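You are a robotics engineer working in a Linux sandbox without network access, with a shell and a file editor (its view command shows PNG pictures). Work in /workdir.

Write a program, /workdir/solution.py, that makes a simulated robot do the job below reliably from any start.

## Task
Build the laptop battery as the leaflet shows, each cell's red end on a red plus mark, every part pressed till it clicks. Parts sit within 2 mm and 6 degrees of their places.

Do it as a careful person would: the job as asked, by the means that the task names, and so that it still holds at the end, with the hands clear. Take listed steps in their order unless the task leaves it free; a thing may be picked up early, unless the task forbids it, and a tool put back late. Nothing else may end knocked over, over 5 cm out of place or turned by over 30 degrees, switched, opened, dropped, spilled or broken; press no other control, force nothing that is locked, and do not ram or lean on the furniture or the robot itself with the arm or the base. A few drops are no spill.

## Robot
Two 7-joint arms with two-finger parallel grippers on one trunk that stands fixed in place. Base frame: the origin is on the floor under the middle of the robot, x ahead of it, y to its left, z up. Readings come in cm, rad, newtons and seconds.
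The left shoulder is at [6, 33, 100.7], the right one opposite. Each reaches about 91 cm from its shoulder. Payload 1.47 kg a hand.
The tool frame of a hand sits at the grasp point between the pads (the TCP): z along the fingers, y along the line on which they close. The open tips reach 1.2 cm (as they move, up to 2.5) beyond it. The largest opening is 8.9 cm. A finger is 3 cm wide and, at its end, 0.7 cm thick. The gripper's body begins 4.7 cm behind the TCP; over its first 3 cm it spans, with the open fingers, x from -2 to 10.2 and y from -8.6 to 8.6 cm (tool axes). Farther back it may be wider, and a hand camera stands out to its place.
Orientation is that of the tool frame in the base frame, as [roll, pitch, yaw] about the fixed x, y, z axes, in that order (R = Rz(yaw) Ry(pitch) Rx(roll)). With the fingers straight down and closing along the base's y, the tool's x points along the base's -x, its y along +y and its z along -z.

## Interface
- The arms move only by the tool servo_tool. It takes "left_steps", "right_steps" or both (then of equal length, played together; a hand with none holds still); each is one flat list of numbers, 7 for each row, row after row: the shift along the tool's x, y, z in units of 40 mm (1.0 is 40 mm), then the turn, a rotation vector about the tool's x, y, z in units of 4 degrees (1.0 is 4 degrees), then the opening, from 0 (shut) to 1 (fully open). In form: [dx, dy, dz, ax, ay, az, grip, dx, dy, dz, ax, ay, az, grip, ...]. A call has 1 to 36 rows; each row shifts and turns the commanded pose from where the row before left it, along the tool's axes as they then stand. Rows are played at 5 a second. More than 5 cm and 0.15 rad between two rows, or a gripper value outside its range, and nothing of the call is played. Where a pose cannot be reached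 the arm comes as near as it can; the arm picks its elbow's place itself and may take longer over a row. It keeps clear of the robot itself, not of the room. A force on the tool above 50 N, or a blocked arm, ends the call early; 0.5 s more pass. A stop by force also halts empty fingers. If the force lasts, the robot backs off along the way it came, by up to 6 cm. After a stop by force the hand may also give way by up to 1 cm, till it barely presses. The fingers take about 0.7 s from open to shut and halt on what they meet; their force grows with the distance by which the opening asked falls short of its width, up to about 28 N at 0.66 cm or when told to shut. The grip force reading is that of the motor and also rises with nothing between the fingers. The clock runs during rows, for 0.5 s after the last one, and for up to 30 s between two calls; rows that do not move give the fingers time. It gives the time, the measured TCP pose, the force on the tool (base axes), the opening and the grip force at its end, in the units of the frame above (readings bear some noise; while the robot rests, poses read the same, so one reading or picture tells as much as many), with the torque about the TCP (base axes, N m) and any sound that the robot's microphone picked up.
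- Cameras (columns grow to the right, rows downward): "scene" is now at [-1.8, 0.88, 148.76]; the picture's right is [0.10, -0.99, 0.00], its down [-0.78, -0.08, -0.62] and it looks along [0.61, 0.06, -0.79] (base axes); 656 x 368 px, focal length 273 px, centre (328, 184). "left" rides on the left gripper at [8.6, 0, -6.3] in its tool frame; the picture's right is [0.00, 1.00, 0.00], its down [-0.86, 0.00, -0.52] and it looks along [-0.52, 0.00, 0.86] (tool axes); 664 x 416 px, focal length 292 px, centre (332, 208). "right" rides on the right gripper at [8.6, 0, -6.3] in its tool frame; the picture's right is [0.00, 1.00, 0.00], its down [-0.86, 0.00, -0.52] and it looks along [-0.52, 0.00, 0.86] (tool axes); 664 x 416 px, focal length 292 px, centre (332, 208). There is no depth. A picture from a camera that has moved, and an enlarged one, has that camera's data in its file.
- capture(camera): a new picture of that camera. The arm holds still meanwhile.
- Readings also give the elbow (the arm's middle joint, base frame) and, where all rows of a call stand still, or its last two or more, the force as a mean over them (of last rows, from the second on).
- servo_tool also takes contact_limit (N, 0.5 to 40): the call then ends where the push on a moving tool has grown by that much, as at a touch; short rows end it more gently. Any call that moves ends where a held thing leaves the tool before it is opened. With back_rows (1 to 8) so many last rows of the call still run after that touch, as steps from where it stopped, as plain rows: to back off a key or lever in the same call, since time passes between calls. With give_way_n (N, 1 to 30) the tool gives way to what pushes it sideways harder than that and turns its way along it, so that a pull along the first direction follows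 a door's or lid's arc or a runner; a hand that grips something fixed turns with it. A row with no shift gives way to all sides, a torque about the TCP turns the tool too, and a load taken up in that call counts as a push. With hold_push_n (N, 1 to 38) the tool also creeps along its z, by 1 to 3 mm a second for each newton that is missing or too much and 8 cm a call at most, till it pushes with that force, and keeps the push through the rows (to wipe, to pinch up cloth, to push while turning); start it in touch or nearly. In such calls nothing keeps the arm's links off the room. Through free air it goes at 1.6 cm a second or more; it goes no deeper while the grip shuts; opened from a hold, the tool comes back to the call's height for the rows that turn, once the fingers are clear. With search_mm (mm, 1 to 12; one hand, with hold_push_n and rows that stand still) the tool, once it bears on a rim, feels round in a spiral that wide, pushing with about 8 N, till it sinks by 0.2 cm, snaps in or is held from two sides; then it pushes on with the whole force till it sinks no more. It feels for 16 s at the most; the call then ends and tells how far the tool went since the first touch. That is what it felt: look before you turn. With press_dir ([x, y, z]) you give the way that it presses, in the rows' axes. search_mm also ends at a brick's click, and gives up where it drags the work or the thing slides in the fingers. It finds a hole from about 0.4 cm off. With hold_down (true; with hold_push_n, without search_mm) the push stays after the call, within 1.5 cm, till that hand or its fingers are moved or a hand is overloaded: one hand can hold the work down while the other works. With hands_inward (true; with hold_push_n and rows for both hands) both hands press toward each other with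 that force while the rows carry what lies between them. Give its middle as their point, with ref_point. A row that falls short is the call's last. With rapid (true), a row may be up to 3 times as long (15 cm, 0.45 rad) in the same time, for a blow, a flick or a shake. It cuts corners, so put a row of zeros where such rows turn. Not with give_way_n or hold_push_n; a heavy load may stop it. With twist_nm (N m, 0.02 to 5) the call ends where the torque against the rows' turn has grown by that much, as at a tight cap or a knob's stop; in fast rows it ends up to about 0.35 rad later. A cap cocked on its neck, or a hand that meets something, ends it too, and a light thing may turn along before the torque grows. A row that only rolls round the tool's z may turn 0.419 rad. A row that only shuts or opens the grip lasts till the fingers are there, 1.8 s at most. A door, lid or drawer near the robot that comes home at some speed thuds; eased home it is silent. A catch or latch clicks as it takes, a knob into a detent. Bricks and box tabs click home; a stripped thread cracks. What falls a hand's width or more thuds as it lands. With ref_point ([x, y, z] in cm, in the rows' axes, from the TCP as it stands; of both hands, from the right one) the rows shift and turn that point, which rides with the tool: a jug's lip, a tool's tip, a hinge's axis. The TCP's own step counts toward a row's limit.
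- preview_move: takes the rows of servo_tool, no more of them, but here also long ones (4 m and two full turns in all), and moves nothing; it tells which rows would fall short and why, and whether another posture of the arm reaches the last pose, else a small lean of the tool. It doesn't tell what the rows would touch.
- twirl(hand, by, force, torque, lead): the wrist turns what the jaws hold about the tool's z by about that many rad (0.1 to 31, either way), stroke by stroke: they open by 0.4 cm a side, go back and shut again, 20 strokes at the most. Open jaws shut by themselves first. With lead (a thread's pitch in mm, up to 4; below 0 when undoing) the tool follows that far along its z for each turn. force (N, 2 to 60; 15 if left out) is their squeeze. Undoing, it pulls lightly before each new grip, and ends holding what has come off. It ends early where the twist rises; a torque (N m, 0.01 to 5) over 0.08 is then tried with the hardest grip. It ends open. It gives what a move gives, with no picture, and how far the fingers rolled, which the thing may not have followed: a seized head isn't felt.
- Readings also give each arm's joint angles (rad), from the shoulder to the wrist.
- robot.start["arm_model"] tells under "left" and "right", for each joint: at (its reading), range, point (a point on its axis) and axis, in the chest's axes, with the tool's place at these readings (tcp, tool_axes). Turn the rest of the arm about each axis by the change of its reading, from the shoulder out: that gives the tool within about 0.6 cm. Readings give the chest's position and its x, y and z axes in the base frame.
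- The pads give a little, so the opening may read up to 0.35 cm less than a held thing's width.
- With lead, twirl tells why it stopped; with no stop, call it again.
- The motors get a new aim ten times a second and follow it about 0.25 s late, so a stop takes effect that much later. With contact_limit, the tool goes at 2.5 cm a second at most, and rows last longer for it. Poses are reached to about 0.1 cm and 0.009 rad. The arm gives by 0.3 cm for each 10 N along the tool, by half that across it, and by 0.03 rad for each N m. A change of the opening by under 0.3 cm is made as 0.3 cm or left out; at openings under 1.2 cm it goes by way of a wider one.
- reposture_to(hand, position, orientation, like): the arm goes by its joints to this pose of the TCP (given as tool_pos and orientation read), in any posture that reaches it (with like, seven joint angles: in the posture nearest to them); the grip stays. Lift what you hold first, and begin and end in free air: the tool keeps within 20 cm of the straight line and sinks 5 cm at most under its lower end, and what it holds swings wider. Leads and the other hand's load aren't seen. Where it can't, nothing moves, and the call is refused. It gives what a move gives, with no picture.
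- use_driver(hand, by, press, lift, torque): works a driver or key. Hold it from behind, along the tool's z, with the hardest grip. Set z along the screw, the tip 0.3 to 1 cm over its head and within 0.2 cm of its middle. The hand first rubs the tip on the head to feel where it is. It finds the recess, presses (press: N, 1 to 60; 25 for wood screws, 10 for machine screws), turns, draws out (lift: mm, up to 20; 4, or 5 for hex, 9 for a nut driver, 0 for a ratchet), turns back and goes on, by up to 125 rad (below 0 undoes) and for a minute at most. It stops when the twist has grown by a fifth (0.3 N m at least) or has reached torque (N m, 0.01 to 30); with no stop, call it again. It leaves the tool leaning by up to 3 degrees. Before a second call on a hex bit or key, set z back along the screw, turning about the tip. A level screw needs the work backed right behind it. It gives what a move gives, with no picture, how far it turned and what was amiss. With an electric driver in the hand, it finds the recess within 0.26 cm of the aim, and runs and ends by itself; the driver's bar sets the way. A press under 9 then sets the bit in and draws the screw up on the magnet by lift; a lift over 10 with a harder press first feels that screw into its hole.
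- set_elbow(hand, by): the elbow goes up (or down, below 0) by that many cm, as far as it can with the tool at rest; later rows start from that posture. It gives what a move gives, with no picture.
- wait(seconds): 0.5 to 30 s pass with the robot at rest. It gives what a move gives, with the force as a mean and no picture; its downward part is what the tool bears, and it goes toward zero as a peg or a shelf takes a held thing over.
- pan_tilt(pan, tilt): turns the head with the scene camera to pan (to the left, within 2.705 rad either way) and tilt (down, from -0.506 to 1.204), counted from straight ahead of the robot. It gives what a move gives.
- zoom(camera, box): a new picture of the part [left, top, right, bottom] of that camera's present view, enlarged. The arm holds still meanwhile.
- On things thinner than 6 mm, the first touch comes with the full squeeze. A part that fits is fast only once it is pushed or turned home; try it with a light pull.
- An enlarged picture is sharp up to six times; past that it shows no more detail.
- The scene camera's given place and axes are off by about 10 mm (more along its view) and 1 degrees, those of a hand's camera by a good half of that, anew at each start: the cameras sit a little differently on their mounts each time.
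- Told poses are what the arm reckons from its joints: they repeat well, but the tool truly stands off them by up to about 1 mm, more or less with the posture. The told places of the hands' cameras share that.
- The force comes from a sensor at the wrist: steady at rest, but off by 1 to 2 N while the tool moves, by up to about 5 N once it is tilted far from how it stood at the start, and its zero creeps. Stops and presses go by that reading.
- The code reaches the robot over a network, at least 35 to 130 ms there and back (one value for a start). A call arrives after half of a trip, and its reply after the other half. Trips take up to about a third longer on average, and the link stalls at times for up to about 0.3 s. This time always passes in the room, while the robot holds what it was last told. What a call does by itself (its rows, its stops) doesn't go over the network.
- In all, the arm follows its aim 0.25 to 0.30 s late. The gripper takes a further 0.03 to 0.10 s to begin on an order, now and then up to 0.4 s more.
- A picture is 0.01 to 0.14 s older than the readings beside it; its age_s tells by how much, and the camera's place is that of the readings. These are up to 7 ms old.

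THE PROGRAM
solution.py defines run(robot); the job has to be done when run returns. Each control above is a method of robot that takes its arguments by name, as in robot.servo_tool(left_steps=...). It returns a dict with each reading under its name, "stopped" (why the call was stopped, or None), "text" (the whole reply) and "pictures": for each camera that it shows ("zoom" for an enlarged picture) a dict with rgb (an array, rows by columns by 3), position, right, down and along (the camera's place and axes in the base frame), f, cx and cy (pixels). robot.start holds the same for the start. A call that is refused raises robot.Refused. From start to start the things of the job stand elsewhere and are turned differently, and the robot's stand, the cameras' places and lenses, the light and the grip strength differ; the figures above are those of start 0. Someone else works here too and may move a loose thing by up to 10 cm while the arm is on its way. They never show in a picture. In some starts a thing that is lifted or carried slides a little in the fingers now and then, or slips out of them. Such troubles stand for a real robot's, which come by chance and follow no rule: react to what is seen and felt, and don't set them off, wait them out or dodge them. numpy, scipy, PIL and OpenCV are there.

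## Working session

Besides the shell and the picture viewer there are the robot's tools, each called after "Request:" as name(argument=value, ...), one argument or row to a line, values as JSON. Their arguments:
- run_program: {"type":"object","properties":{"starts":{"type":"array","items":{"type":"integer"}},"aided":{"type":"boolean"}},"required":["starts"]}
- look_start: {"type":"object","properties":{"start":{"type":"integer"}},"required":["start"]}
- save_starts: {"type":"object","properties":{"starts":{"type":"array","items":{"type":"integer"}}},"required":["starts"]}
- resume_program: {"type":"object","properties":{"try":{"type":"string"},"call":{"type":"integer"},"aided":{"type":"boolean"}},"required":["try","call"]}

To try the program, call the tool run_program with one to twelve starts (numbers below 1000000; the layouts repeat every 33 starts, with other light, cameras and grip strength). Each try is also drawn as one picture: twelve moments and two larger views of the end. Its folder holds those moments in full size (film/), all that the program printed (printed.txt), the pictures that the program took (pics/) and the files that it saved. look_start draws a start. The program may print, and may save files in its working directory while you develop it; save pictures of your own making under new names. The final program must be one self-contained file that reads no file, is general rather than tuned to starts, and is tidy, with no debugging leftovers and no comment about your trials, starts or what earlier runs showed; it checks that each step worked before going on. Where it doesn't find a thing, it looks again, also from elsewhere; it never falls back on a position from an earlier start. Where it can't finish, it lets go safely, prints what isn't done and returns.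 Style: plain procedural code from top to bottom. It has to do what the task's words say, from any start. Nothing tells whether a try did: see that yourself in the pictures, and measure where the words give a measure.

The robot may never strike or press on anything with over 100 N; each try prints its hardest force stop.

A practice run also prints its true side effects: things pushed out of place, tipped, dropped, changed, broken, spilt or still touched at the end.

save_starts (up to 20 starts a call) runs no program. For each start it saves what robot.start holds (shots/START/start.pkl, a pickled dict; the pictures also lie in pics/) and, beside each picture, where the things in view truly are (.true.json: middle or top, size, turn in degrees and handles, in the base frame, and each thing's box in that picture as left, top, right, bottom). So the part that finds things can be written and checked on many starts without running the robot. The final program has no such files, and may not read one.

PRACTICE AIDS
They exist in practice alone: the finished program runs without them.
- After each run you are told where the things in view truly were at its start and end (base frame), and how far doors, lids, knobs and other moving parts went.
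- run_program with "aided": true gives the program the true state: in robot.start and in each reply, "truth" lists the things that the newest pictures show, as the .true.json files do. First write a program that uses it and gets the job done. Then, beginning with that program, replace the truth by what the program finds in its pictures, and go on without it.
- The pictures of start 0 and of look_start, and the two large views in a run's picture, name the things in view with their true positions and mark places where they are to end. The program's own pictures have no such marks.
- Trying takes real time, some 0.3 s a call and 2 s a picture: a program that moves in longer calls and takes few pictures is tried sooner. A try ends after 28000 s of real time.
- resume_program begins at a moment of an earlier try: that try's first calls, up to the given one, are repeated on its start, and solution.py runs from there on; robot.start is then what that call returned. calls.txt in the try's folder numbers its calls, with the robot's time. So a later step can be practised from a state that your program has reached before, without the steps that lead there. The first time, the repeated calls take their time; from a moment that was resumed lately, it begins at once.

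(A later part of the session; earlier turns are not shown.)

```bash
cd /workdir; grep -E "FAILED|SILENT|LOST|SET DOWN|STOPPED|NONE|NO PLAN|EASE|HEARD|False \[" runs/021_*/printed.txt | cut -c9-200; cat runs/021_start15/printed.txt | cut -c1-170 | head -100
```

```text
_start13/printed.txt:[ 212]   EASE to 0.34  [[-2.0, -1.0, 8.0], [-1.0, -0.0, 9.0], [-2.0, -1.0, 10.0]]
_start13/printed.txt:[ 221]   EASE to 0.82  [[-2.0, -1.0, 7.0], [-2.0, -0.0, 8.0], [-3.0, -1.0, 9.0]]
_start13/printed.txt:[ 229]   EASE to 0.76  [[-1.0, -1.0, 8.0], [-2.0, -1.0, 9.0], [-3.0, -2.0, 10.0]]
_start13/printed.txt:[ 238]   EASE to 0.80  [[-2.0, -1.0, 7.0], [-2.0, -2.0, 9.0], [-3.0, -1.0, 10.0]]
_start13/printed.txt:[ 246]   EASE to 0.79  [[-2.0, -1.0, 8.0], [-2.0, -2.0, 9.0], [-3.0, -2.0, 10.0]]
_start13/printed.txt:[ 261]   EASE to 0.02  [[-1.0, -2.0, 7.0], [-1.0, -3.0, 9.0], [-2.0, -2.0, 10.0]]
_start13/printed.txt:[ 524]   EASE to -0.04  [[-0.0, 2.0, 2.0], [-0.0, 1.0, 0.0], [-0.0, 1.0, 0.0]]
_start13/printed.txt:[ 657]   EASE to -0.05  [[-0.0, -2.0, 3.0], [-0.0, -2.0, 4.0], [1.0, -2.0, 4.0]]
_start13/printed.txt:[ 731]   EASE to -0.01  [[-2.0, 1.0, 6.0], [-1.0, 1.0, 8.0], [-1.0, 0.0, 8.0]]
_start14/printed.txt:[ 214]   EASE to 0.04  [[-2.0, -2.0, 6.0], [-1.0, -2.0, 8.0], [-3.0, -3.0, 11.0]]
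_start14/printed.txt:[ 785]  pick FAILED sh 0.91 shift [-0.0, -0.03, 0.0] open 2.81 None
_start14/printed.txt:[ 791] examine right foot [35.6, -6.4, 75.3] v82 FAILED sh 0.78
_start15/printed.txt:[ 212]   EASE to 0.63  [[-1.0, -0.0, 5.0], [-2.0, -0.0, 7.0], [-2.0, -1.0, 10.0]]
_start15/printed.txt:[ 219]   EASE to 0.73  [[-2.0, -1.0, 4.0], [-1.0, -1.0, 6.0], [-3.0, -1.0, 10.0]]
_start15/printed.txt:[ 226]   EASE to 0.64  [[0.0, -0.0, 4.0], [-0.0, 1.0, 6.0], [-2.0, -1.0, 10.0]]
_start15/printed.txt:[ 233]   EASE to 0.74  [[-1.0, -0.0, 5.0], [-2.0, -1.0, 7.0], [-2.0, 0.0, 9.0]]
_start15/printed.txt:[ 239]   EASE to 0.66  [[-1.0, -0.0, 5.0], [-2.0, -1.0, 7.0], [-4.0, -1.0, 11.0]]
_start15/printed.txt:[ 250]   EASE to 0.77  [[-1.0, -1.0, 5.0], [-2.0, -1.0, 7.0], [-2.0, -0.0, 10.0]]
_start15/printed.txt:[ 800] examine right foot [29.4, -43.0, 74.5] v78 FAILED sh 0.88
_start16/printed.txt:[ 477]  insert SET DOWN
_start16/printed.txt:[ 581]  insert SET DOWN
_start16/printed.txt:[ 690]  insert SET DOWN
_start16/printed.txt:[ 768] examine left lid [66.3, 1.9, 75.7] v74 FAILED sh 0.86
_start16/printed.txt:[ 826]   EASE to 0.46  [[-1.0, 1.0, 6.0], [-1.0, 1.0, 8.0], [-2.0, 1.0, 9.0]]
_start17/printed.txt:[ 607] examine left lid [66.7, 7.0, 75.5] v62 FAILED sh 0.92
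_start18/printed.txt:[ 211]   EASE to 0.36  [[-1.0, -1.0, 5.0], [-2.0, -1.0, 7.0], [-2.0, -0.0, 10.0]]
_start18/printed.txt:[ 218]   EASE to 0.80  [[-1.0, -0.0, 5.0], [-2.0, -1.0, 8.0], [-2.0, -1.0, 9.0]]
_start18/printed.txt:[ 225]   EASE to 0.71  [[-1.0, -0.0, 5.0], [-0.0, -0.0, 6.0], [-2.0, -1.0, 10.0]]
_start18/printed.txt:[ 232]   EASE to 0.76  [[-1.0, -0.0, 5.0], [-0.0, -0.0, 6.0], [-2.0, -1.0, 10.0]]
_start18/printed.txt:[ 240]   EASE to 0.73  [[-1.0, -0.0, 5.0], [-1.0, -1.0, 7.0], [-3.0, -2.0, 11.0]]
_start18/printed.txt:[ 254]   EASE to -0.01  [[-0.0, -1.0, 5.0], [-1.0, -1.0, 7.0], [-2.0, -2.0, 9.0]]
_start18/printed.txt:[ 322]  pick FAILED sh 0.87 shift [0.03, 0.02, -0.0] open 3.01 None
_start18/printed.txt:[ 326] examine left cell [39.0, 28.7, 75.7] v25 FAILED sh 0.34
_start18/printed.txt:[ 451]    STOPPED stopped (right hand): the held thing left the tool; the commanded pose is now the measured one
_start18/printed.txt:[ 451]  insert LOST
_start18/printed.txt:[ 562]    STOPPED stopped in row 6 (left hand): the held thing left the tool; the commanded pose is now the measured one
_start18/printed.txt:[ 564]  insert LOST
_start18/printed.txt:[ 750]   EASE to -0.06  [[0.0, 1.0, 0.0], [0.0, 0.0, 0.0], [0.0, -0.0, 0.0]]
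_start18/printed.txt:[ 826]   EASE to -0.04  [[0.0, 0.0, 0.0], [-0.0, -0.0, 0.0], [0.0, 0.0, 2.0]]
_start19/printed.txt:[ 647]   EASE to -0.21  [[-0.0, -1.0, 7.0], [-0.0, -0.0, 8.0], [1.0, 0.0, 6.0]]
_start19/printed.txt:[ 719]   EASE to 0.12  [[0.0, 1.0, 7.0], [-0.0, 1.0, 7.0], [-1.0, 1.0, 10.0]]
_start9/printed.txt:[ 201]   EASE to 0.34  [[-1.0, -1.0, 5.0], [-2.0, -2.0, 8.0], [-1.0, -2.0, 9.0]]
_start9/printed.txt:[ 208]   EASE to 0.74  [[-2.0, -1.0, 7.0], [-2.0, -1.0, 8.0], [-2.0, -1.0, 10.0]]
_start9/printed.txt:[ 215]   EASE to 0.34  [[1.0, -0.0, 4.0], [-1.0, -1.0, 6.0], [-1.0, -2.0, 9.0]]
_start9/printed.txt:[ 222]   EASE to 0.71  [[-1.0, -1.0, 5.0], [-2.0, -1.0, 6.0], [-2.0, -2.0, 9.0]]
_start9/printed.txt:[ 229]   EASE to 0.77  [[-1.0, -1.0, 6.0], [-1.0, -0.0, 9.0], [-2.0, -1.0, 10.0]]
_start9/printed.txt:[ 240]   EASE to 0.41  [[-1.0, -1.0, 5.0], [-2.0, -2.0, 9.0], [-3.0, -2.0, 10.0]]
_start9/printed.txt:[ 248]   EASE to 0.78  [[-2.0, -1.0, 7.0], [-2.0, -2.0, 8.0], [-3.0, -3.0, 10.0]]
_start9/printed.txt:[ 255]   EASE to 0.84  [[-1.0, -1.0, 7.0], [-1.0, -2.0, 9.0], [-2.0, -2.0, 11.0]]
_start9/printed.txt:[ 262]   EASE to 0.79  [[-1.0, -0.0, 6.0], [-2.0, -1.0, 8.0], [-3.0, -1.0, 10.0]]
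_start9/printed.txt:[ 269]   EASE to 0.80  [[-2.0, -0.0, 5.0], [-2.0, -2.0, 8.0], [-2.0, -1.0, 10.0]]
_start9/printed.txt:[ 280]   EASE to 0.40  [[-2.0, -1.0, 7.0], [-2.0, -2.0, 8.0], [-3.0, -3.0, 10.0]]
_start9/printed.txt:[ 288]   EASE to 0.78  [[-2.0, -1.0, 6.0], [-2.0, -2.0, 8.0], [-3.0, -2.0, 10.0]]
_start9/printed.txt:[ 295]   EASE to 0.81  [[-0.0, -1.0, 6.0], [-2.0, -2.0, 9.0], [-2.0, -2.0, 10.0]]
_start9/printed.txt:[ 302]   EASE to 0.79  [[-1.0, -1.0, 5.0], [-2.0, -2.0, 9.0], [-3.0, -2.0, 10.0]]
_start9/printed.txt:[ 309]   EASE to 0.80  [[-1.0, -1.0, 7.0], [-2.0, -2.0, 9.0], [-3.0, -2.0, 10.0]]
_start9/printed.txt:[ 323]  insert SET DOWN
_start9/printed.txt:[ 360]   EASE to 0.72  [[-1.0, 1.0, 4.0], [-1.0, 0.0, 6.0], [-2.0, 1.0, 9.0]]
_start9/printed.txt:[ 554]   EASE to -0.02  [[0.0, 0.0, 0.0], [1.0, -1.0, 1.0], [0.0, -3.0, 2.0]]
_start9/printed.txt:[ 738]   EASE to -0.04  [[0.0, -0.0, 0.0], [1.0, -2.0, 1.0], [-0.0, -2.0, 4.0]]
[  86] prepared {'left': [51.47, -7.93, 74.69], 'right': [51.57, -8.05, 74.78]}
[ 107] SURVEY False bl ce ce li fo bo ce ce ce ce fo 
[ 107] == step 0 board call 75
[ 120] examine right board [42.1, -6.0, 75.9] v7 ERR [0.05, -0.04, 0.02] yaw 0 tilt 0/0 sh 0.71
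[ 120]  plan right w1.6 gap0.6 lean0 roll-0 tip[1.4, -0.0, -0.27]
[ 133]  pick ok sh 0.74 shift [0.0, 0.03, -0.0] open 1.6 None
[ 135]  held v8 [0.04, 0.04, 0.12] [0.1, 0.1, -0.1] sh 0.91/0.93 ERR [0.11, -0.1, -0.01] yaw -0 tilt 3/0 off [0.02, -0.05, 0.06]
[ 140]   feel True over seat [-0.01, 0.03, 0.34] [0.1, -0.3, 1.3]
[ 143]  insert in
[ 149]   feel True over seat [0.08, 0.03, 0.11] [-0.1, -0.3, 0.6]
[ 157]   press clicked [[-2.0, -1.0, 15.0], [-2.0, -1.0, 16.0], [-4.0, -2.0, 18.0]]
[ 169]  check v10 True [-0.06, 0.04, 0.12] [0.9, -0.0, 0.3] sh 0.69 ERR [0.0, -0.09, 0.1] yaw 0 tilt 0/1
[ 169] == step 1 block call 122
[ 182] examine right block [65.4, -32.0, 75.6] v15 ERR [0.09, -0.04, 0.03] yaw -1 tilt 0/0 sh 0.94
[ 182]  plan right w1.6 gap0.6 lean0 roll-0 tip[0.0, 0.0, 0.33]
[ 199]  pick ok sh 0.99 shift [-0.01, -0.0, 0.0] open 1.6 None
[ 205]  held v16 [0.04, 0.01, 0.03] [-0.0, -0.1, 0.0] sh 0.91/0.96 ERR [0.08, -0.09, 0.02] yaw -0 tilt 4/0 off [0.04, -0.06, 0.06]
[ 209]   feel True over seat [0.02, -0.01, 0.87] [-0.1, -0.2, 0.7]
[ 212]   EASE to 0.63  [[-1.0, -0.0, 5.0], [-2.0, -0.0, 7.0], [-2.0, -1.0, 10.0]]
[ 216]   feel True over seat [0.02, 0.02, 0.96] [0.3, -0.1, 0.3]
[ 219]   EASE to 0.73  [[-2.0, -1.0, 4.0], [-1.0, -1.0, 6.0], [-3.0, -1.0, 10.0]]
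[ 223]   feel True over seat [0.05, 0.04, 0.87] [0.1, -0.4, 0.4]
[ 226]   EASE to 0.64  [[0.0, -0.0, 4.0], [-0.0, 1.0, 6.0], [-2.0, -1.0, 10.0]]
[ 230]   feel True over seat [-0.01, 0.05, 0.97] [0.2, -0.1, 0.7]
[ 233]   EASE to 0.74  [[-1.0, -0.0, 5.0], [-2.0, -1.0, 7.0], [-2.0, 0.0, 9.0]]
[ 236]   feel True over seat [-0.03, -0.0, 0.89] [0.2, -0.1, 0.5]
[ 239]   EASE to 0.66  [[-1.0, -0.0, 5.0], [-2.0, -1.0, 7.0], [-4.0, -1.0, 11.0]]
[ 243]  held v17 [-0.18, 0.01, 0.13] [-0.0, 0.1, 0.2] sh 0.80/0.97 ERR [0.08, 0.03, 0.11] yaw 0 tilt 3/0 off [0.05, -0.04, 0.03]
[ 247]   feel True over seat [0.01, -0.0, 1.01] [-0.2, -0.1, 0.8]
[ 250]   EASE to 0.77  [[-1.0, -1.0, 5.0], [-2.0, -1.0, 7.0], [-2.0, -0.0, 10.0]]
[ 254]   feel True over seat [-0.04, 0.05, 0.36] [-0.5, 0.5, 1.1]
[ 258]  insert in
[ 264]   feel True over seat [0.04, -0.0, 0.11] [0.2, -0.1, 0.8]
[ 271]   press clicked [[-3.0, -1.0, 14.0], [-4.0, -1.0, 16.0], [-3.0, -2.0, 16.0]]
[ 285]  check v19 True [0.01, 0.04, 0.05] [-2.8, 0.3, -0.5] sh 0.92 ERR [0.01, -0.06, 0.03] yaw 1 tilt 0/3
[ 285] == step 2 cell call 218
[ 297] examine right cell [37.6, -23.3, 75.8] v23 ERR [0.06, -0.05, 0.1] yaw 0 tilt 9/0 sh 0.86
[ 297]  plan right w1.8 gap0.6 lean0 roll0 tip[0.0, -0.0, -0.35]
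[ 313]  pick ok sh 0.85 shift [0.0, 0.01, -0.0] open 1.79 None
[ 320]  held v24 [0.1, 0.08, -0.05] [-0.0, -0.4, 0.1] sh 0.72/0.74 ERR [0.04, -0.05, -0.02] yaw 0 tilt 9/0 off [0.09, -0.04, 0.02]
[ 325]   feel True over seat [0.06, 0.0, 0.58] [0.7, -0.1, 0.2]
[ 328]  insert in
[ 333]   feel True over seat [0.06, 0.01, 0.52] [0.6, -0.3, 0.9]
[ 340]   press clicked [[0.0, -0.0, 6.0], [0.0, -0.0, 6.0], [0.0, -0.0, 6.0]]
[ 351]  check v26 True [0.0, -0.02, 0.16] [0.0, -0.0, 0.1] sh 0.72 ERR [0.04, -0.05, 0.19] yaw 0 tilt 6/0
[ 351] == step 3 cell call 262
[ 363] examine right cell [43.2, -37.2, 75.7] v30 ERR [0.05, -0.07, 0.04] yaw -0 tilt 9/0 sh 0.86
[ 363]  plan right w1.8 gap0.6 lean0 roll0 tip[0.0, -0.0, -0.35]
[ 376]  pick ok sh 0.86 shift [-0.0, 0.01, -0.0] open 1.82 None
[ 379]  held v31 [0.03, 0.06, 0.09] [-0.0, -0.3, -0.0] sh 0.62/0.62 ERR [0.12, -0.08, 0.12] yaw -0 tilt 10/0 off [0.06, -0.04, 0.04]
[ 384]   feel True over seat [0.05, 0.01, 0.66] [1.0, -0.1, 0.5]
[ 387]  insert in
[ 392]   feel True over seat [0.03, -0.01, 0.54] [0.4, -0.4, 0.9]
[ 398]   press clicked [[-0.0, -1.0, 8.0], [-0.0, 0.0, 6.0], [-0.0, -0.0, 6.0]]
[ 410]  check v33 True [-0.06, -0.0, 0.18] [0.0, -0.2, -0.1] sh 0.71 ERR [0.07, -0.09, 0.12] yaw -0 tilt 4/0
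[ 410] == step 4 cell call 305
[ 419] examine right cell [35.7, -9.8, 75.8] v37 ERR [0.09, -0.08, 0.06] yaw 0 tilt 9/0 sh 0.87
[ 419]  plan right w1.8 gap0.6 lean0 roll0 tip[-0.0, -0.0, -0.35]
[ 432]  pick ok sh 0.86 shift [-0.02, 0.01, -0.0] open 1.79 None
[ 436]  held v38 [-0.0, 0.05, 0.15] [-0.0, -0.2, 0.0] sh 0.67/0.67 ERR [0.01, -0.14, 0.08] yaw 0 tilt 9/0 off [0.07, -0.02, 0.08]
[ 441]   feel True over seat [0.03, 0.0, 0.77] [0.6, 0.0, 0.2]
[ 444]  insert in
[ 449]   feel True over seat [0.05, -0.01, 0.55] [0.5, -0.1, 0.8]
[ 456]   press clicked [[0.0, 0.0, 6.0], [0.0, 0.0, 6.0], [0.0, -1.0, 6.0]]
[ 468]  check v40 True [-0.07, 0.01, 0.14] [0.0, -0.3, -0.2] sh 0.72 ERR [0.08, -0.07, 0.17] yaw -0 tilt 14/0
[ 468] == step 5 cell call 349
[ 481] examine left cell [35.7, 8.6, 75.6] v44 ERR [-0.12, 0.06, -0.15] yaw 0 tilt 9/0 sh 0.82
[ 481]  plan left w1.8 gap0.6 lean0 roll0 tip[0.0, -0.0, -0.35]
[ 494]  pick ok sh 0.85 shift [-0.01, 0.02, 0.0] open 1.82 None
[ 496]  held v45 [0.02, -0.08, 0.0] [0.0, -0.0, 0.0] sh 0.74/0.76 ERR [-0.03, 0.05, -0.16] yaw 0 tilt 12/0 off [-0.08, -0.01, -0.07]
[ 502]   feel True over seat [0.03, 0.02, 0.48] [0.7, -0.3, -0.8]
[ 504]  insert in
[ 510]   feel True over seat [0.04, -0.04, 0.56] [0.2, 0.1, 0.7]
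[ 515]   press clicked [[-0.0, 0.0, 8.0], [0.0, -0.0, 6.0], [0.0, 1.0, 6.0]]
[ 529]  check v47 True [0.0, -0.06, 0.12] [-0.0, 0.2, -0.2] sh 0.69 ERR [-0.11, 0.06, -0.04] yaw -0 tilt 8/0
[ 529] == step 6 cell call 393
[ 545] examine left cell [46.6, 21.4, 75.6] v51 ERR [-0.07, 0.05, -0.12] yaw -0 tilt 9/0 sh 0.85
[ 545]  plan left w1.8 gap0.6 lean0 roll0 tip[0.0, -0.0, -0.35]
[ 561]  pick ok sh 0.86 shift [0.03, 0.02, 0.0] open 1.79 None
[ 566]  held v52 [0.0, -0.11, 0.02] [0.0, -0.2, 0.1] sh 0.65/0.66 ERR [-0.04, -0.05, -0.14] yaw 1 tilt 8/0 off [-0.11, -0.02, -0.06]
[ 572]   feel True over seat [0.02, -0.04, 0.52] [0.8, -0.2, -0.5]
[ 574]  insert in
[ 580]   feel True over seat [0.07, -0.04, 0.54] [0.3, -0.1, 0.5]
[ 586]   press clicked [[0.0, 1.0, 7.0], [0.0, -0.0, 6.0], [0.0, -1.0, 6.0]]
[ 599]  check v54 True [0.01, -0.03, 0.14] [-0.0, 0.1, -0.2] sh 0.70 ERR [-0.06, 0.05, -0.02] yaw -0 tilt 3/0
[ 599] == step 7 cell call 436
[ 615] examine left cell [58.3, 14.1, 75.6] v58 ERR [-0.04, 0.12, -0.14] yaw 0 tilt 9/0 sh 0.86
[ 615]  plan left w1.8 gap0.6 lean7 roll-7 tip[-0.0, -0.0, -0.29]
[ 632]  pick ok sh 0.86 shift [0.02, 0.01, 0.0] open 1.82 None
[ 636]  held v59 [-0.01, -0.09, 0.04] [0.0, -0.3, 0.2] sh 0.62/0.68 ERR [-0.01, 0.07, -0.22] yaw 0 tilt 16/0 off [-0.08, 0.0, -0.05]
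[ 642]   feel True over seat [0.07, -0.0, 0.45] [0.7, 0.0, 0.5]
[ 644]  insert in
[ 650]   feel True over seat [0.02, 0.03, 0.51] [0.4, 0.2, 1.0]
[ 655]   press clicked [[-1.0, 2.0, 7.0], [-0.0, 0.0, 6.0], [-0.0, 0.0, 6.0]]
[ 668]  check v61 True [0.02, -0.0, 0.18] [-0.0, -0.1, -0.3] sh 0.71 ERR [-0.02, 0.04, 0.02] yaw -0 tilt 28/0
[ 668] == step 8 lid call 479
[ 682] examine right lid [61.8, -8.0, 75.5] v65 ERR [0.11, -0.03, 0.07] yaw 0 tilt 0/2 sh 0.92
[ 682]  plan right w2.0 gap0.6 lean2 roll2 tip[-0.0, 0.0, 0.76]
[ 695]  pick ok sh 0.90 shift [-0.01, -0.03, 0.01] open 2.01 None
[ 697]  held v66 [-0.01, 0.11, 0.01] [0.0, 0.1, 0.1] sh 0.97/0.98 ERR [0.07, -0.04, 0.1] yaw 0 tilt 2/0 off [0.07, -0.01, -0.01]
```

```bash
cd /workdir; grep -n "search_mm" -B14 -A22 runs/017_start1/solution.py | sed -n 1,70p; for r in runs/016_* runs/017_*; do echo $r; awk '/step 1 block/,/step 2 cell/' $r/printed.txt | grep -vE "examine|plan|pick|step" | cut -c1-210; done
```

```text
1171-        height = bottom(kind, aim[hand] @ held) - world["bench"][2, 3]
1172-        servo(robot, hand, raised(aim[hand], -height - 1.2), step=0.2, contact_limit=3.5)
1173-        world["loose"].append({"kind": kind, "pose": settle(kind, read_tool(hand) @ held)})
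1174-    let_go(robot, hand, width + 1.2, APPROACH)
1175-
1176-
1177-def force_on(hand):
1178-    return np.array(now[hand + "_contact_force"])
1179-
1180-
1181-def feel_round(robot, hand, kind, goal):
1182-    """Slides the held part about on the rim that it rests on, until it sinks into the opening."""
1183-    rows = [0.0] * 6 + [jaws[hand] / FULL_OPENING]
1184-    down = (-aim[hand][2, :3]).tolist()
1185:    take_readings(robot.servo_tool(**{hand + "_steps": rows * 3}, hold_push_n=8, search_mm=4, press_dir=down))
1186-    aim[hand] = read_tool(hand)
1187-    if kind in ("board", "block"):
1188-        # Nothing guides these two lengthwise, so that part of the slide is taken back.
1189-        along = tray[hand][:3, 0]
1190-        back = along * (along @ (goal[:3, 3] - aim[hand][:3, 3]))
1191-        servo(robot, hand, pose(back + (0, 0, 0.15)) @ aim[hand], step=0.15, contact_limit=5)
1192-
1193-
1194-def press(robot, hand, at_rest):
1195-    """Pushes down from a touch, yielding sideways, until the part clicks."""
1196-    for _ in range(30):
1197-        push = force_on(hand) - at_rest
1198-        if clicks or push[2] > HARDEST_PRESS:
1199-            return
1200-        servo(robot, hand, pose((*np.clip(0.012 * push[:2], -0.06, 0.06), -0.12)) @ aim[hand])
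1201-
1202-
1203-def over_seat(hand, goal):
1204-    return read_tool(hand)[2, 3] - goal[2, 3]
1205-
1206-
1207-def press_with_tips(robot, kind, seat):
runs/016_start5
[ 208]  insert SET DOWN
[ 242]  held v21 [-0.16, -0.1, -0.04] [-0.0, 11.9, -0.0] sh 0.84/0.95 ERR [-0.03, 0.04, -0.18] yaw -0 tilt 1/12 off [-0.07, 0.03, -0.03]
[ 247]   feel True over seat 1.01 [0.4, -0.2, 0.0]
[ 252]   round ['the right tool went since the first touch: [-0.16, -0.36, -0.89]'] [0.3, -0.4, 0.1]
[ 256]  insert in
[ 264]   feel True over seat -0.03 [0.0, -0.2, 0.1]
[ 285]   press SILENT [[-4.0, -1.0, 35.0], [-2.0, -1.0, 35.0], [-5.0, -2.0, 39.0]]
[ 308] SURVEY False ce ce fo li ce ce ce ce bl fo 
[ 345]  held v31 [-0.06, -0.05, -0.04] [0.0, 0.0, -0.0] sh 0.95/0.95 ERR [-0.18, 0.12, 0.02] yaw -1 tilt 4/0 off [-0.08, 0.04, -0.13]
[ 349]   feel True over seat 0.83 [0.4, 0.2, -0.3]
[ 361]   round ['the right tool went since the first touch: [-0.07, -0.28, -0.93]'] [0.5, -0.3, -0.1]
[ 365]  insert in
[ 373]   feel True over seat 0.00 [-0.1, -0.2, 0.2]
[ 394]   press SILENT [[-5.0, -2.0, 34.0], [-4.0, -1.0, 35.0], [-5.0, -2.0, 37.0]]
[ 416] SURVEY False ce ce fo li ce ce ce ce bl fo 
[ 441]   feel True over seat -0.01 [0.1, 0.0, 0.0]
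[ 448]   press clicked [[-3.0, -1.0, 12.0], [-3.0, -1.0, 13.0], [-5.0, -1.0, 16.0]]
[ 460]  check v41 True [-0.08, 0.06, 0.04] [-1.4, 0.3, -0.0] sh 0.90 ERR [-0.08, 0.05, 0.0] yaw -0 tilt 0/1
runs/016_start6
[ 193]  held v16 [-0.04, 0.01, 0.01] [0.0, 0.1, 0.0] sh 0.95/0.95 ERR [-0.07, 0.0, -0.03] yaw 0 tilt 2/0 off [-0.02, 0.04, -0.03]
[ 198]   feel True over seat 0.13 [0.0, 0.1, 0.8]
[ 202]  insert in
[ 209]   feel True over seat 0.12 [-0.1, 0.0, 0.9]
[ 217]   press clicked [[-3.0, -1.0, 14.0], [-3.0, -1.0, 16.0], [-4.0, -2.0, 18.0]]
[ 229]  check v18 True [-0.04, 0.03, 0.05] [-1.8, -0.1, -0.2] sh 0.95 ERR [-0.14, 0.08, -0.0] yaw -0 tilt 0/2
runs/016_start7
[ 192]  held v16 [-0.04, -0.0, 0.14] [-0.0, 0.1, -0.0] sh 0.93/0.93 ERR [0.04, -0.08, 0.09] yaw 0 tilt 3/0 off [0.04, -0.0, 0.04]
[ 198]   feel True over seat 0.26 [-0.1, -0.5, 0.7]
[ 202]  insert in
[ 208]   feel True over seat 0.15 [-0.2, 0.2, 0.2]
[ 217]   press clicked [[-3.0, -1.0, 14.0], [-3.0, -2.0, 16.0], [-3.0, -2.0, 16.0]]
[ 229]  check v18 True [-0.04, 0.04, 0.01] [-2.6, 0.3, 0.0] sh 0.91 ERR [0.08, 0.02, -0.04] yaw 0 tilt 0/3
runs/016_start8
[ 198]  held v16 [0.02, -0.05, 0.0] [-0.0, 0.0, -0.0] sh 0.99/0.99 ERR [-0.05, -0.07, 0.11] yaw 0 tilt 0/0 off [-0.0, -0.03, -0.02]
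[ 203]   feel True over seat 0.95 [0.0, -0.2, 0.6]
[ 209]   round ['the right tool went since the first touch: [-0.28, -0.47, -0.9]'] [-0.1, -0.7, 1.9]
[ 213]  insert in
[ 220]   feel True over seat -0.03 [0.1, -0.3, 0.3]
[ 227]   press clicked [[-2.0, -0.0, 12.0], [-2.0, -1.0, 14.0], [-2.0, -1.0, 16.0]]
[ 239]  check v18 True [-0.08, 0.01, 0.05] [-2.2, 0.0, 0.1] sh 0.91 ERR [-0.08, 0.04, 0.16] yaw 0 tilt 0/2
runs/017_start1
[ 200]  held v16 [0.02, -0.04, 0.05] [-0.0, 0.1, -0.0] sh 0.98/0.99 ERR [-0.06, -0.08, 0.02] yaw -0 tilt 2/0 off [-0.01, -0.04, -0.01]
[ 206]   feel True over seat [0.01, 0.03, 0.22] [-0.1, -0.6, 0.9]
[ 210]  insert in
[ 216]   feel True over seat [-0.01, -0.03, 0.12] [0.1, -0.3, 0.7]
[ 226]   press clicked [[-4.0, -2.0, 15.0], [-3.0, -2.0, 16.0], [-4.0, -2.0, 18.0]]
[ 238]  check v18 True [-0.08, 0.04, 0.03] [-1.4, 0.2, -0.1] sh 0.90 ERR [0.02, -0.09, 0.0] yaw -0 tilt 0/1
runs/017_start10
[ 182]  held v16 [0.13, 0.04, 0.17] [0.0, 0.0, 0.1] sh 0.90/0.99 ERR [-0.01, -0.09, -0.04] yaw 0 tilt 1/0 off [0.04, -0.01, -0.0]
[ 186]   feel True over seat [0.02, 0.04, 0.95] [-0.1, 0.1, 0.8]
[ 193]   round ['h: [-0.24, -0.15, -0.73]'] tool-aim [-0.15, -0.07, -0.72] [0.1, 0.3, 2.1] stopped in row 3 (right hand): it sank and bears again, or is held from two sides; the commanded pose is now the measur
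[ 194]   round end [-0.17, -0.01, 0.27] [0.3, -0.3, 0.1]
[ 198]  insert in
[ 204]   feel True over seat [0.06, 0.09, 0.13] [0.0, 0.0, 0.8]
[ 212]   press clicked [[-2.0, -2.0, 13.0], [-3.0, -2.0, 16.0], [-3.0, -2.0, 16.0]]
[ 224]  check v18 True [-0.06, 0.01, 0.03] [-1.6, -0.0, 0.6] sh 0.92 ERR [0.05, 0.01, -0.09] yaw -0 tilt 0/2
runs/017_start11
[ 201]  held v16 [0.0, -0.03, 0.01] [0.0, 0.2, 0.0] sh 0.96/1.00 ERR [-0.0, -0.16, -0.05] yaw 0 tilt 1/0 off [-0.04, 0.02, 0.01]
[ 205]   feel True over seat [0.0, 0.04, 0.88] [0.4, 0.0, 0.3]
[ 212]   round ['uch: [-0.23, 0.0, -0.73]'] tool-aim [-0.13, 0.05, -0.75] [0.4, -0.1, 2.9] stopped in row 3 (right hand): it sank and bears again, or is held from two sides; the commanded pose is now the measur
[ 213]   round end [-0.17, 0.02, 0.19] [0.4, 0.0, 0.1]
[ 217]  insert in
[ 224]   feel True over seat [0.06, 0.01, 0.13] [0.4, 0.0, 0.5]
[ 232]   press clicked [[-2.0, -1.0, 15.0], [-2.0, -1.0, 17.0], [-3.0, -0.0, 17.0]]
[ 246]  check v18 True [-0.01, -0.02, 0.08] [-1.1, 0.0, 0.3] sh 0.96 ERR [-0.11, -0.14, 0.02] yaw 0 tilt 0/1
runs/017_start12
[ 204]  held v16 [0.15, 0.03, 0.2] [-0.0, 0.1, -0.0] sh 0.86/0.99 ERR [0.07, -0.19, 0.13] yaw 0 tilt 1/0 off [0.03, -0.04, 0.0]
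[ 209]   feel True over seat [0.05, -0.02, 0.47] [0.1, -0.1, -0.4]
[ 227]   round ['ouch: [0.06, -0.17, 0.0]'] tool-aim [0.1, -0.2, -0.32] [0.0, 4.4, 7.7] None
[ 228]   round end [0.1, -0.22, 0.16] [0.4, 2.1, 5.2]
[ 233]  insert in
[ 238]   feel True over seat [-0.07, -0.5, 0.14] [0.0, -0.1, 0.2]
[ 246]   press clicked [[-2.0, -1.0, 14.0], [-3.0, -1.0, 16.0], [-4.0, -2.0, 16.0]]
[ 259]  check v18 True [-0.01, 0.04, -0.01] [-2.6, -0.2, -0.1] sh 0.92 ERR [-0.03, -0.03, 0.02] yaw -0 tilt 0/3
runs/017_start2
[ 191]  held v16 [-0.04, 0.01, 0.03] [-0.0, 0.1, -0.0] sh 0.97/0.99 ERR [0.05, 0.01, -0.04] yaw 0 tilt 0/0 off [0.03, 0.03, -0.01]
[ 196]   feel True over seat [-0.0, 0.01, 0.14] [0.0, -0.3, 0.6]
[ 201]  insert in
[ 207]   feel True over seat [0.04, 0.01, 0.16] [0.0, -0.5, 0.9]
[ 215]   press clicked [[-4.0, -2.0, 14.0], [-2.0, -0.0, 15.0], [-5.0, -2.0, 18.0]]
[ 227]  check v18 True [-0.02, 0.02, 0.12] [-2.2, 0.2, 0.4] sh 0.94 ERR [-0.04, 0.0, 0.05] yaw 0 tilt 0/2
runs/017_start3
[ 200]  held v16 [0.01, -0.02, 0.04] [0.0, 0.1, 0.0] sh 0.97/0.99 ERR [-0.08, -0.06, 0.01] yaw -0 tilt 1/0 off [-0.06, -0.04, -0.04]
[ 205]   feel True over seat [0.02, -0.06, 0.37] [-0.1, 0.0, -0.2]
[ 209]  insert in
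[ 216]   feel True over seat [0.05, 0.03, 0.14] [0.0, -0.2, 0.6]
[ 224]   press clicked [[-4.0, -1.0, 14.0], [-3.0, -1.0, 15.0], [-5.0, -3.0, 19.0]]
[ 236]  check v18 True [-0.06, 0.02, 0.08] [-1.4, 0.1, -0.5] sh 0.90 ERR [-0.13, 0.01, 0.05] yaw -0 tilt 0/1
runs/017_start4
[ 202]  held v16 [0.19, 0.03, 0.16] [-0.0, 0.1, -0.2] sh 0.85/0.98 ERR [-0.0, -0.17, -0.01] yaw -0 tilt 2/0 off [0.07, -0.02, -0.01]
[ 207]   feel True over seat [-0.02, 0.01, 0.21] [-0.2, 0.3, 0.8]
[ 211]  insert in
[ 218]   feel True over seat [0.05, 0.01, 0.14] [0.4, 0.3, 0.7]
[ 225]   press clicked [[-2.0, -1.0, 14.0], [-3.0, -1.0, 16.0], [-4.0, -2.0, 16.0]]
[ 238]  check v18 True [-0.05, 0.04, 0.02] [-2.3, 0.1, 0.1] sh 0.94 ERR [0.1, -0.03, -0.04] yaw 0 tilt 0/2
runs/017_start9
[ 188]  held v16 [0.03, 0.09, 0.0] [0.0, 0.2, 0.0] sh 0.93/0.99 ERR [0.06, -0.01, -0.03] yaw 0 tilt 1/0 off [0.07, -0.03, -0.02]
[ 192]   feel True over seat [-0.01, -0.0, 0.81] [0.0, -0.4, 0.0]
[ 202]   round ['h: [-0.06, -0.24, -0.77]'] tool-aim [0.07, -0.17, -0.77] [-0.3, -0.1, 2.6] stopped in row 3 (right hand): it sank and bears again, or is held from two sides; the commanded pose is now the measu
[ 204]   round end [0.06, -0.02, 0.13] [0.2, -0.7, -0.3]
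[ 207]  insert in
[ 214]   feel True over seat [0.05, 0.05, 0.11] [0.3, -0.2, 0.5]
[ 222]   press clicked [[-4.0, -3.0, 16.0], [-2.0, -3.0, 17.0], [-4.0, -2.0, 19.0]]
[ 234]  check v18 True [-0.07, 0.02, 0.0] [-1.4, 0.2, -1.8] sh 0.89 ERR [0.1, -0.0, -0.04] yaw 0 tilt 0/1
```

```bash
cd /workdir; for r in runs/021_*; do echo $r; awk '/step 0 board/,/step 2 cell/' $r/printed.txt | grep -E "held|feel|check|press|prepared" | cut -c1-150; head -1 $r/printed.txt; done
```

```text
runs/021_start13
[ 128]  held v8 [-0.06, -0.03, 0.06] [-0.0, 0.8, 0.1] sh 0.85/0.87 ERR [0.06, 0.24, -0.2] yaw 0 tilt 0/1 off [-0.04, 0.07, -0.05]
[ 134]   feel True over seat [0.05, 0.02, -0.03] [0.1, 0.2, 1.1]
[ 142]   feel True over seat [0.05, -0.05, 0.14] [0.0, -0.4, 0.7]
[ 151]   press clicked [[-3.0, 2.0, 14.0], [-4.0, 2.0, 16.0], [-3.0, 2.0, 16.0]]
[ 164]  check v10 True [0.03, -0.0, -0.04] [1.7, 0.3, 0.2] sh 0.70 ERR [-0.01, 0.15, -0.09] yaw 0 tilt 0/2
[ 202]  held v16 [0.23, -0.0, 0.12] [-0.0, -0.1, -0.1] sh 0.89/0.99 ERR [-0.01, -0.26, 0.11] yaw 0 tilt 2/0 off [0.03, -0.05, -0.01]
[ 206]   feel True over seat [-0.02, -0.02, 0.62] [-0.5, -0.2, 0.9]
[ 216]   feel True over seat [0.05, 0.01, 1.06] [-0.2, -0.1, 0.5]
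[ 224]   feel True over seat [0.08, -0.01, 1.0] [-0.7, -0.3, 0.9]
[ 233]   feel True over seat [0.08, 0.01, 1.05] [-1.1, -0.3, 0.8]
[ 241]   feel True over seat [0.05, -0.01, 1.02] [-0.5, -0.1, 0.8]
[ 250]  held v17 [0.03, -0.02, 0.05] [-0.0, -0.1, -0.0] sh 0.99/0.99 ERR [-0.02, -0.26, 0.13] yaw 0 tilt 2/0 off [0.01, -0.06, 0.01]
[ 254]   feel True over seat [0.09, -0.08, 0.52] [-1.1, 0.0, -0.2]
[ 271]   feel True over seat [0.03, -0.01, 0.12] [-1.0, -0.3, 1.3]
[ 281]   press clicked [[-2.0, -1.0, 15.0], [-3.0, -2.0, 17.0], [-3.0, -2.0, 16.0]]
[ 293]  check v19 True [-0.05, 0.03, 0.03] [-1.4, 0.1, 0.6] sh 0.91 ERR [-0.07, -0.07, 0.01] yaw -0 tilt 0/1
[  82] prepared {'left': [66.5, 7.18, 74.75], 'right': [66.5, 6.98, 74.78]}
runs/021_start14
[ 129]  held v8 [0.07, -0.01, 0.13] [0.0, -0.4, 0.2] sh 0.93/0.94 ERR [0.04, -0.15, 0.02] yaw 0 tilt 1/0 off [0.0, -0.14, 0.02]
[ 134]   feel True over seat [0.04, -0.0, 0.22] [-0.2, 0.2, 1.0]
[ 143]   feel True over seat [0.02, -0.01, 0.13] [0.3, 0.2, 0.5]
[ 151]   press clicked [[-4.0, 2.0, 16.0], [-4.0, 2.0, 18.0], [-4.0, 2.0, 18.0]]
[ 165]  check v10 True [-0.01, 0.03, -0.05] [1.5, 0.1, 0.1] sh 0.71 ERR [0.08, -0.18, -0.06] yaw 0 tilt 0/2
[ 204]  held v16 [-0.01, -0.04, -0.01] [-0.0, -0.1, -0.0] sh 0.99/1.00 ERR [-0.01, -0.07, -0.01] yaw 0 tilt 0/0 off [-0.02, 0.03, 0.03]
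[ 208]   feel True over seat [-0.02, -0.03, 0.5] [-0.6, -1.6, -0.2]
[ 224]   feel True over seat [-0.03, 0.01, 0.17] [-0.5, -0.3, 0.9]
[ 232]   press clicked [[-3.0, -2.0, 15.0], [-4.0, -2.0, 16.0], [-3.0, -2.0, 16.0]]
[ 244]  check v18 True [-0.09, 0.03, 0.07] [-1.3, 0.3, 0.4] sh 0.92 ERR [-0.04, 0.01, -0.03] yaw 0 tilt 0/1
[  83] prepared {'left': [51.55, 6.91, 74.79], 'right': [51.54, 7.02, 74.7]}
runs/021_start15
[ 135]  held v8 [0.04, 0.04, 0.12] [0.1, 0.1, -0.1] sh 0.91/0.93 ERR [0.11, -0.1, -0.01] yaw -0 tilt 3/0 off [0.02, -0.05, 0.06]
[ 140]   feel True over seat [-0.01, 0.03, 0.34] [0.1, -0.3, 1.3]
[ 149]   feel True over seat [0.08, 0.03, 0.11] [-0.1, -0.3, 0.6]
[ 157]   press clicked [[-2.0, -1.0, 15.0], [-2.0, -1.0, 16.0], [-4.0, -2.0, 18.0]]
[ 169]  check v10 True [-0.06, 0.04, 0.12] [0.9, -0.0, 0.3] sh 0.69 ERR [0.0, -0.09, 0.1] yaw 0 tilt 0/1
[ 205]  held v16 [0.04, 0.01, 0.03] [-0.0, -0.1, 0.0] sh 0.91/0.96 ERR [0.08, -0.09, 0.02] yaw -0 tilt 4/0 off [0.04, -0.06, 0.06]
[ 209]   feel True over seat [0.02, -0.01, 0.87] [-0.1, -0.2, 0.7]
[ 216]   feel True over seat [0.02, 0.02, 0.96] [0.3, -0.1, 0.3]
[ 223]   feel True over seat [0.05, 0.04, 0.87] [0.1, -0.4, 0.4]
[ 230]   feel True over seat [-0.01, 0.05, 0.97] [0.2, -0.1, 0.7]
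[ 236]   feel True over seat [-0.03, -0.0, 0.89] [0.2, -0.1, 0.5]
[ 243]  held v17 [-0.18, 0.01, 0.13] [-0.0, 0.1, 0.2] sh 0.80/0.97 ERR [0.08, 0.03, 0.11] yaw 0 tilt 3/0 off [0.05, -0.04, 0.03]
[ 247]   feel True over seat [0.01, -0.0, 1.01] [-0.2, -0.1, 0.8]
[ 254]   feel True over seat [-0.04, 0.05, 0.36] [-0.5, 0.5, 1.1]
[ 264]   feel True over seat [0.04, -0.0, 0.11] [0.2, -0.1, 0.8]
[ 271]   press clicked [[-3.0, -1.0, 14.0], [-4.0, -1.0, 16.0], [-3.0, -2.0, 16.0]]
[ 285]  check v19 True [0.01, 0.04, 0.05] [-2.8, 0.3, -0.5] sh 0.92 ERR [0.01, -0.06, 0.03] yaw 1 tilt 0/3
[  86] prepared {'left': [51.47, -7.93, 74.69], 'right': [51.57, -8.05, 74.78]}
runs/021_start16
[ 132]  held v8 [-0.0, 0.07, 0.08] [-0.0, 0.2, 0.2] sh 0.81/0.83 ERR [0.07, 0.19, -0.41] yaw 0 tilt 1/0 off [0.12, 0.0, 0.0]
[ 138]   feel True over seat [0.01, 0.01, 0.01] [-0.1, -0.1, 0.4]
[ 147]   feel True over seat [0.02, 0.01, 0.13] [-0.2, -0.1, 0.6]
[ 156]   press clicked [[-4.0, 2.0, 15.0], [-3.0, 2.0, 16.0], [-3.0, 2.0, 16.0]]
[ 170]  check v10 True [0.02, -0.01, 0.15] [1.0, 0.1, 0.1] sh 0.65 ERR [0.09, 0.07, -0.15] yaw 0 tilt 0/1
[ 209]  held v16 [-0.06, -0.04, 0.09] [-0.0, 0.1, -0.0] sh 0.94/1.00 ERR [-0.09, -0.03, -0.04] yaw 0 tilt 0/0 off [-0.03, 0.04, 0.03]
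[ 215]   feel True over seat [0.05, -0.01, 0.14] [0.0, 0.1, 0.4]
[ 224]   feel True over seat [0.07, 0.03, 0.09] [0.1, 0.0, 0.7]
[ 234]   press clicked [[-2.0, -1.0, 16.0], [-3.0, -2.0, 17.0], [-3.0, -2.0, 17.0]]
[ 246]  check v18 True [-0.01, 0.04, -0.04] [-2.0, 0.3, -0.2] sh 0.91 ERR [-0.11, 0.02, -0.07] yaw -0 tilt 0/2
[  86] prepared {'left': [66.6, 2.09, 74.51], 'right': [66.45, 2.01, 74.77]}
runs/021_start17
[ 126]  held v8 [0.03, -0.1, -0.01] [0.0, 0.2, 0.1] sh 0.86/0.86 ERR [-0.07, -0.02, -0.01] yaw 0 tilt 1/0 off [-0.11, -0.02, -0.04]
[ 132]   feel True over seat [0.04, -0.01, 0.07] [0.1, 0.0, 0.3]
[ 140]   feel True over seat [0.02, 0.0, 0.15] [-0.1, 0.0, 0.5]
[ 148]   press clicked [[-3.0, 1.0, 14.0], [-3.0, 2.0, 16.0], [-5.0, 2.0, 18.0]]
[ 161]  check v10 True [0.03, 0.02, -0.01] [1.8, 0.3, 0.1] sh 0.72 ERR [-0.05, -0.02, -0.01] yaw 0 tilt 0/2
[ 193]  held v16 [-0.0, 0.03, 0.08] [0.0, 0.1, 0.0] sh 0.94/0.98 ERR [0.01, -0.01, -0.02] yaw 0 tilt 2/0 off [0.0, -0.02, 0.0]
[ 198]   feel True over seat [0.02, -0.01, 0.14] [-0.4, 0.1, 0.6]
[ 208]   feel True over seat [0.05, 0.0, 0.13] [-0.1, 0.0, 0.4]
[ 215]   press clicked [[-3.0, -1.0, 14.0], [-4.0, -2.0, 16.0], [-3.0, -1.0, 16.0]]
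[ 227]  check v18 True [-0.04, 0.02, 0.0] [-1.4, -0.0, -0.2] sh 0.90 ERR [0.01, 0.03, 0.0] yaw -0 tilt 0/1
[  82] prepared {'left': [56.43, 7.01, 74.8], 'right': [56.59, 6.99, 74.8]}
runs/021_start18
[ 134]  held v8 [-0.29, -0.05, -0.07] [0.0, 0.6, -0.1] sh 0.68/0.69 ERR [-0.11, 0.1, 0.0] yaw -0 tilt 0/1 off [-0.01, 0.18, -0.04]
[ 140]   feel True over seat [0.01, -0.03, 0.13] [-0.2, 0.5, 0.5]
[ 149]   feel True over seat [0.02, 0.01, 0.12] [0.0, 0.3, 0.9]
[ 157]   press clicked [[-2.0, 2.0, 14.0], [-2.0, 2.0, 15.0], [-3.0, 2.0, 16.0]]
[ 169]  check v10 True [0.04, -0.0, 0.02] [1.3, 0.2, -0.1] sh 0.72 ERR [-0.08, 0.07, -0.01] yaw -0 tilt 0/1
[ 203]  held v16 [0.24, -0.02, 0.17] [-0.0, 0.0, -0.2] sh 0.88/0.98 ERR [-0.02, -0.14, 0.05] yaw 0 tilt 2/0 off [0.0, -0.07, 0.01]
[ 207]   feel True over seat [0.08, 0.03, 0.6] [-0.1, -0.4, 0.7]
[ 214]   feel True over seat [0.03, -0.02, 0.99] [-0.1, -0.2, 0.7]
[ 222]   feel True over seat [0.08, -0.04, 0.94] [0.3, 0.0, 0.7]
[ 229]   feel True over seat [0.04, -0.04, 1.0] [0.4, 0.0, 0.9]
[ 236]   feel True over seat [0.05, -0.0, 0.95] [0.0, 0.2, 0.7]
[ 243]  held v17 [0.04, -0.05, 0.03] [-0.0, -0.1, -0.0] sh 0.98/0.99 ERR [-0.04, -0.14, 0.1] yaw 0 tilt 2/0 off [-0.05, -0.07, -0.01]
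[ 248]   feel True over seat [0.01, -0.09, 0.41] [0.1, -1.6, 0.0]
[ 265]   feel True over seat [-0.01, 0.02, 0.14] [-0.4, 0.1, 0.9]
[ 274]   press clicked [[-3.0, -1.0, 16.0], [-2.0, -1.0, 17.0], [-3.0, -2.0, 18.0]]
[ 286]  check v19 True [-0.07, 0.03, 0.04] [-1.3, 0.1, 0.5] sh 0.92 ERR [-0.07, 0.07, 0.01] yaw -0 tilt 0/1
[  86] prepared {'left': [51.43, 2.11, 74.77], 'right': [51.5, 2.0, 74.77]}
runs/021_start19
[ 142]  held v8 [0.1, -0.08, 0.2] [0.0, 0.1, -0.2] sh 0.91/0.93 ERR [-0.05, -0.12, -0.13] yaw -0 tilt 0/0 off [-0.07, -0.18, 0.02]
[ 149]   feel True over seat [0.04, -0.03, 0.13] [-0.5, -0.8, 1.2]
[ 158]   feel True over seat [0.05, -0.04, 0.13] [-0.1, -0.5, 1.2]
[ 167]   press clicked [[-3.0, 2.0, 13.0], [-4.0, 2.0, 15.0], [-3.0, 2.0, 16.0]]
[ 181]  check v10 True [-0.01, -0.02, 0.07] [0.9, 0.0, 0.0] sh 0.72 ERR [-0.09, -0.01, -0.05] yaw 0 tilt 0/1
[ 217]  held v16 [-0.09, 0.03, 0.05] [-0.0, 0.1, -0.0] sh 0.93/0.99 ERR [-0.0, 0.13, -0.03] yaw 0 tilt 1/0 off [0.06, 0.07, -0.01]
[ 222]   feel True over seat [0.04, 0.05, 0.15] [-0.1, -0.3, 0.8]
[ 233]   feel True over seat [0.05, 0.04, 0.13] [-0.2, 0.0, 0.8]
[ 242]   press clicked [[-3.0, -1.0, 14.0], [-3.0, -2.0, 16.0], [-4.0, -1.0, 17.0]]
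[ 255]  check v18 True [-0.05, 0.07, 0.08] [-1.2, 0.2, -0.2] sh 0.91 ERR [-0.06, 0.1, 0.0] yaw -0 tilt 0/1
[  91] prepared {'left': [61.44, 6.99, 74.68], 'right': [61.46, 7.05, 74.72]}
runs/021_start9
[ 127]  held v8 [0.06, -0.12, 0.32] [-0.0, -0.1, -0.0] sh 0.76/0.87 ERR [-0.06, 0.02, -0.1] yaw -0 tilt 3/0 off [-0.1, -0.05, -0.02]
[ 133]   feel True over seat [0.02, -0.02, 0.27] [-0.3, 0.1, 0.3]
[ 141]   feel True over seat [0.02, -0.04, 0.13] [-0.1, 0.2, 0.5]
[ 148]   press clicked [[-3.0, 2.0, 15.0], [-3.0, 1.0, 16.0], [-4.0, 2.0, 18.0]]
[ 161]  check v10 True [0.02, -0.07, 0.08] [1.4, -0.1, 0.2] sh 0.72 ERR [-0.12, -0.05, 0.07] yaw 0 tilt 0/1
[ 193]  held v16 [0.13, 0.08, 0.24] [0.0, 0.3, 0.2] sh 0.77/0.99 ERR [0.08, -0.2, -0.01] yaw 0 tilt 2/0 off [0.05, -0.03, 0.0]
[ 198]   feel True over seat [0.03, -0.02, 0.57] [0.1, -0.2, 0.2]
[ 204]   feel True over seat [-0.01, 0.01, 0.94] [0.3, -0.1, 0.1]
[ 212]   feel True over seat [0.06, -0.02, 0.58] [0.4, -0.2, 0.4]
[ 219]   feel True over seat [-0.01, -0.03, 0.94] [0.1, -0.5, 0.0]
[ 225]   feel True over seat [0.02, 0.03, 1.0] [0.5, -0.3, 0.1]
[ 232]  held v17 [0.03, 0.06, 0.07] [0.0, -0.1, -0.0] sh 0.98/0.99 ERR [0.15, -0.19, 0.02] yaw -0 tilt 1/0 off [0.1, -0.05, 0.06]
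[ 237]   feel True over seat [0.03, 0.02, 0.65] [0.5, -0.4, 0.1]
[ 244]   feel True over seat [0.01, -0.04, 1.01] [0.2, -0.6, -0.2]
[ 251]   feel True over seat [0.03, -0.01, 1.05] [0.2, -0.3, 0.2]
[ 258]   feel True over seat [-0.02, 0.01, 1.02] [0.2, -0.4, -0.1]
[ 265]   feel True over seat [-0.01, 0.02, 1.04] [0.2, -0.5, -0.2]
[ 272]  held v18 [0.03, -0.05, -0.0] [-0.0, -0.2, -0.0] sh 0.97/0.99 ERR [0.14, -0.3, 0.05] yaw -0 tilt 1/0 off [0.04, -0.04, 0.01]
[ 277]   feel True over seat [0.04, 0.03, 0.64] [0.0, -0.2, 0.2]
[ 284]   feel True over seat [0.05, -0.02, 1.01] [0.2, -0.3, 0.2]
[ 291]   feel True over seat [0.02, 0.02, 1.05] [0.5, -0.1, -0.1]
[ 298]   feel True over seat [0.04, 0.01, 1.02] [0.4, -0.5, 0.2]
[ 305]   feel True over seat [0.05, -0.02, 1.03] [0.5, -0.2, -0.4]
[ 312]  held v19 [0.0, 0.01, 0.03] [-0.0, -0.2, -0.0] sh 0.97/0.99 ERR [0.1, -0.27, 0.08] yaw -0 tilt 1/0 off [0.06, -0.02, 0.02]
[ 353]  held v25 [0.07, -0.08, 0.27] [-0.0, 0.4, -0.1] sh 0.67/0.98 ERR [-0.04, -0.09, 0.05] yaw 0 tilt 1/1 off [-0.06, -0.01, 0.01]
[ 357]   feel True over seat [-0.06, -0.01, 0.95] [0.6, -0.1, 0.2]
[ 365]   feel True over seat [-0.03, -0.02, 0.22] [0.0, 0.2, 0.2]
[ 374]   feel True over seat [0.03, -0.04, 0.15] [0.5, 0.0, 0.3]
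[ 381]   press clicked [[-3.0, 2.0, 15.0], [-2.0, 2.0, 16.0], [-2.0, 2.0, 16.0]]
[ 395]  check v27 True [-0.02, 0.03, 0.1] [-1.0, 0.2, -0.6] sh 0.88 ERR [-0.12, -0.0, 0.09] yaw -1 tilt 0/1
[  82] prepared {'left': [51.46, 11.98, 74.79], 'right': [51.59, 12.03, 74.75]}
```

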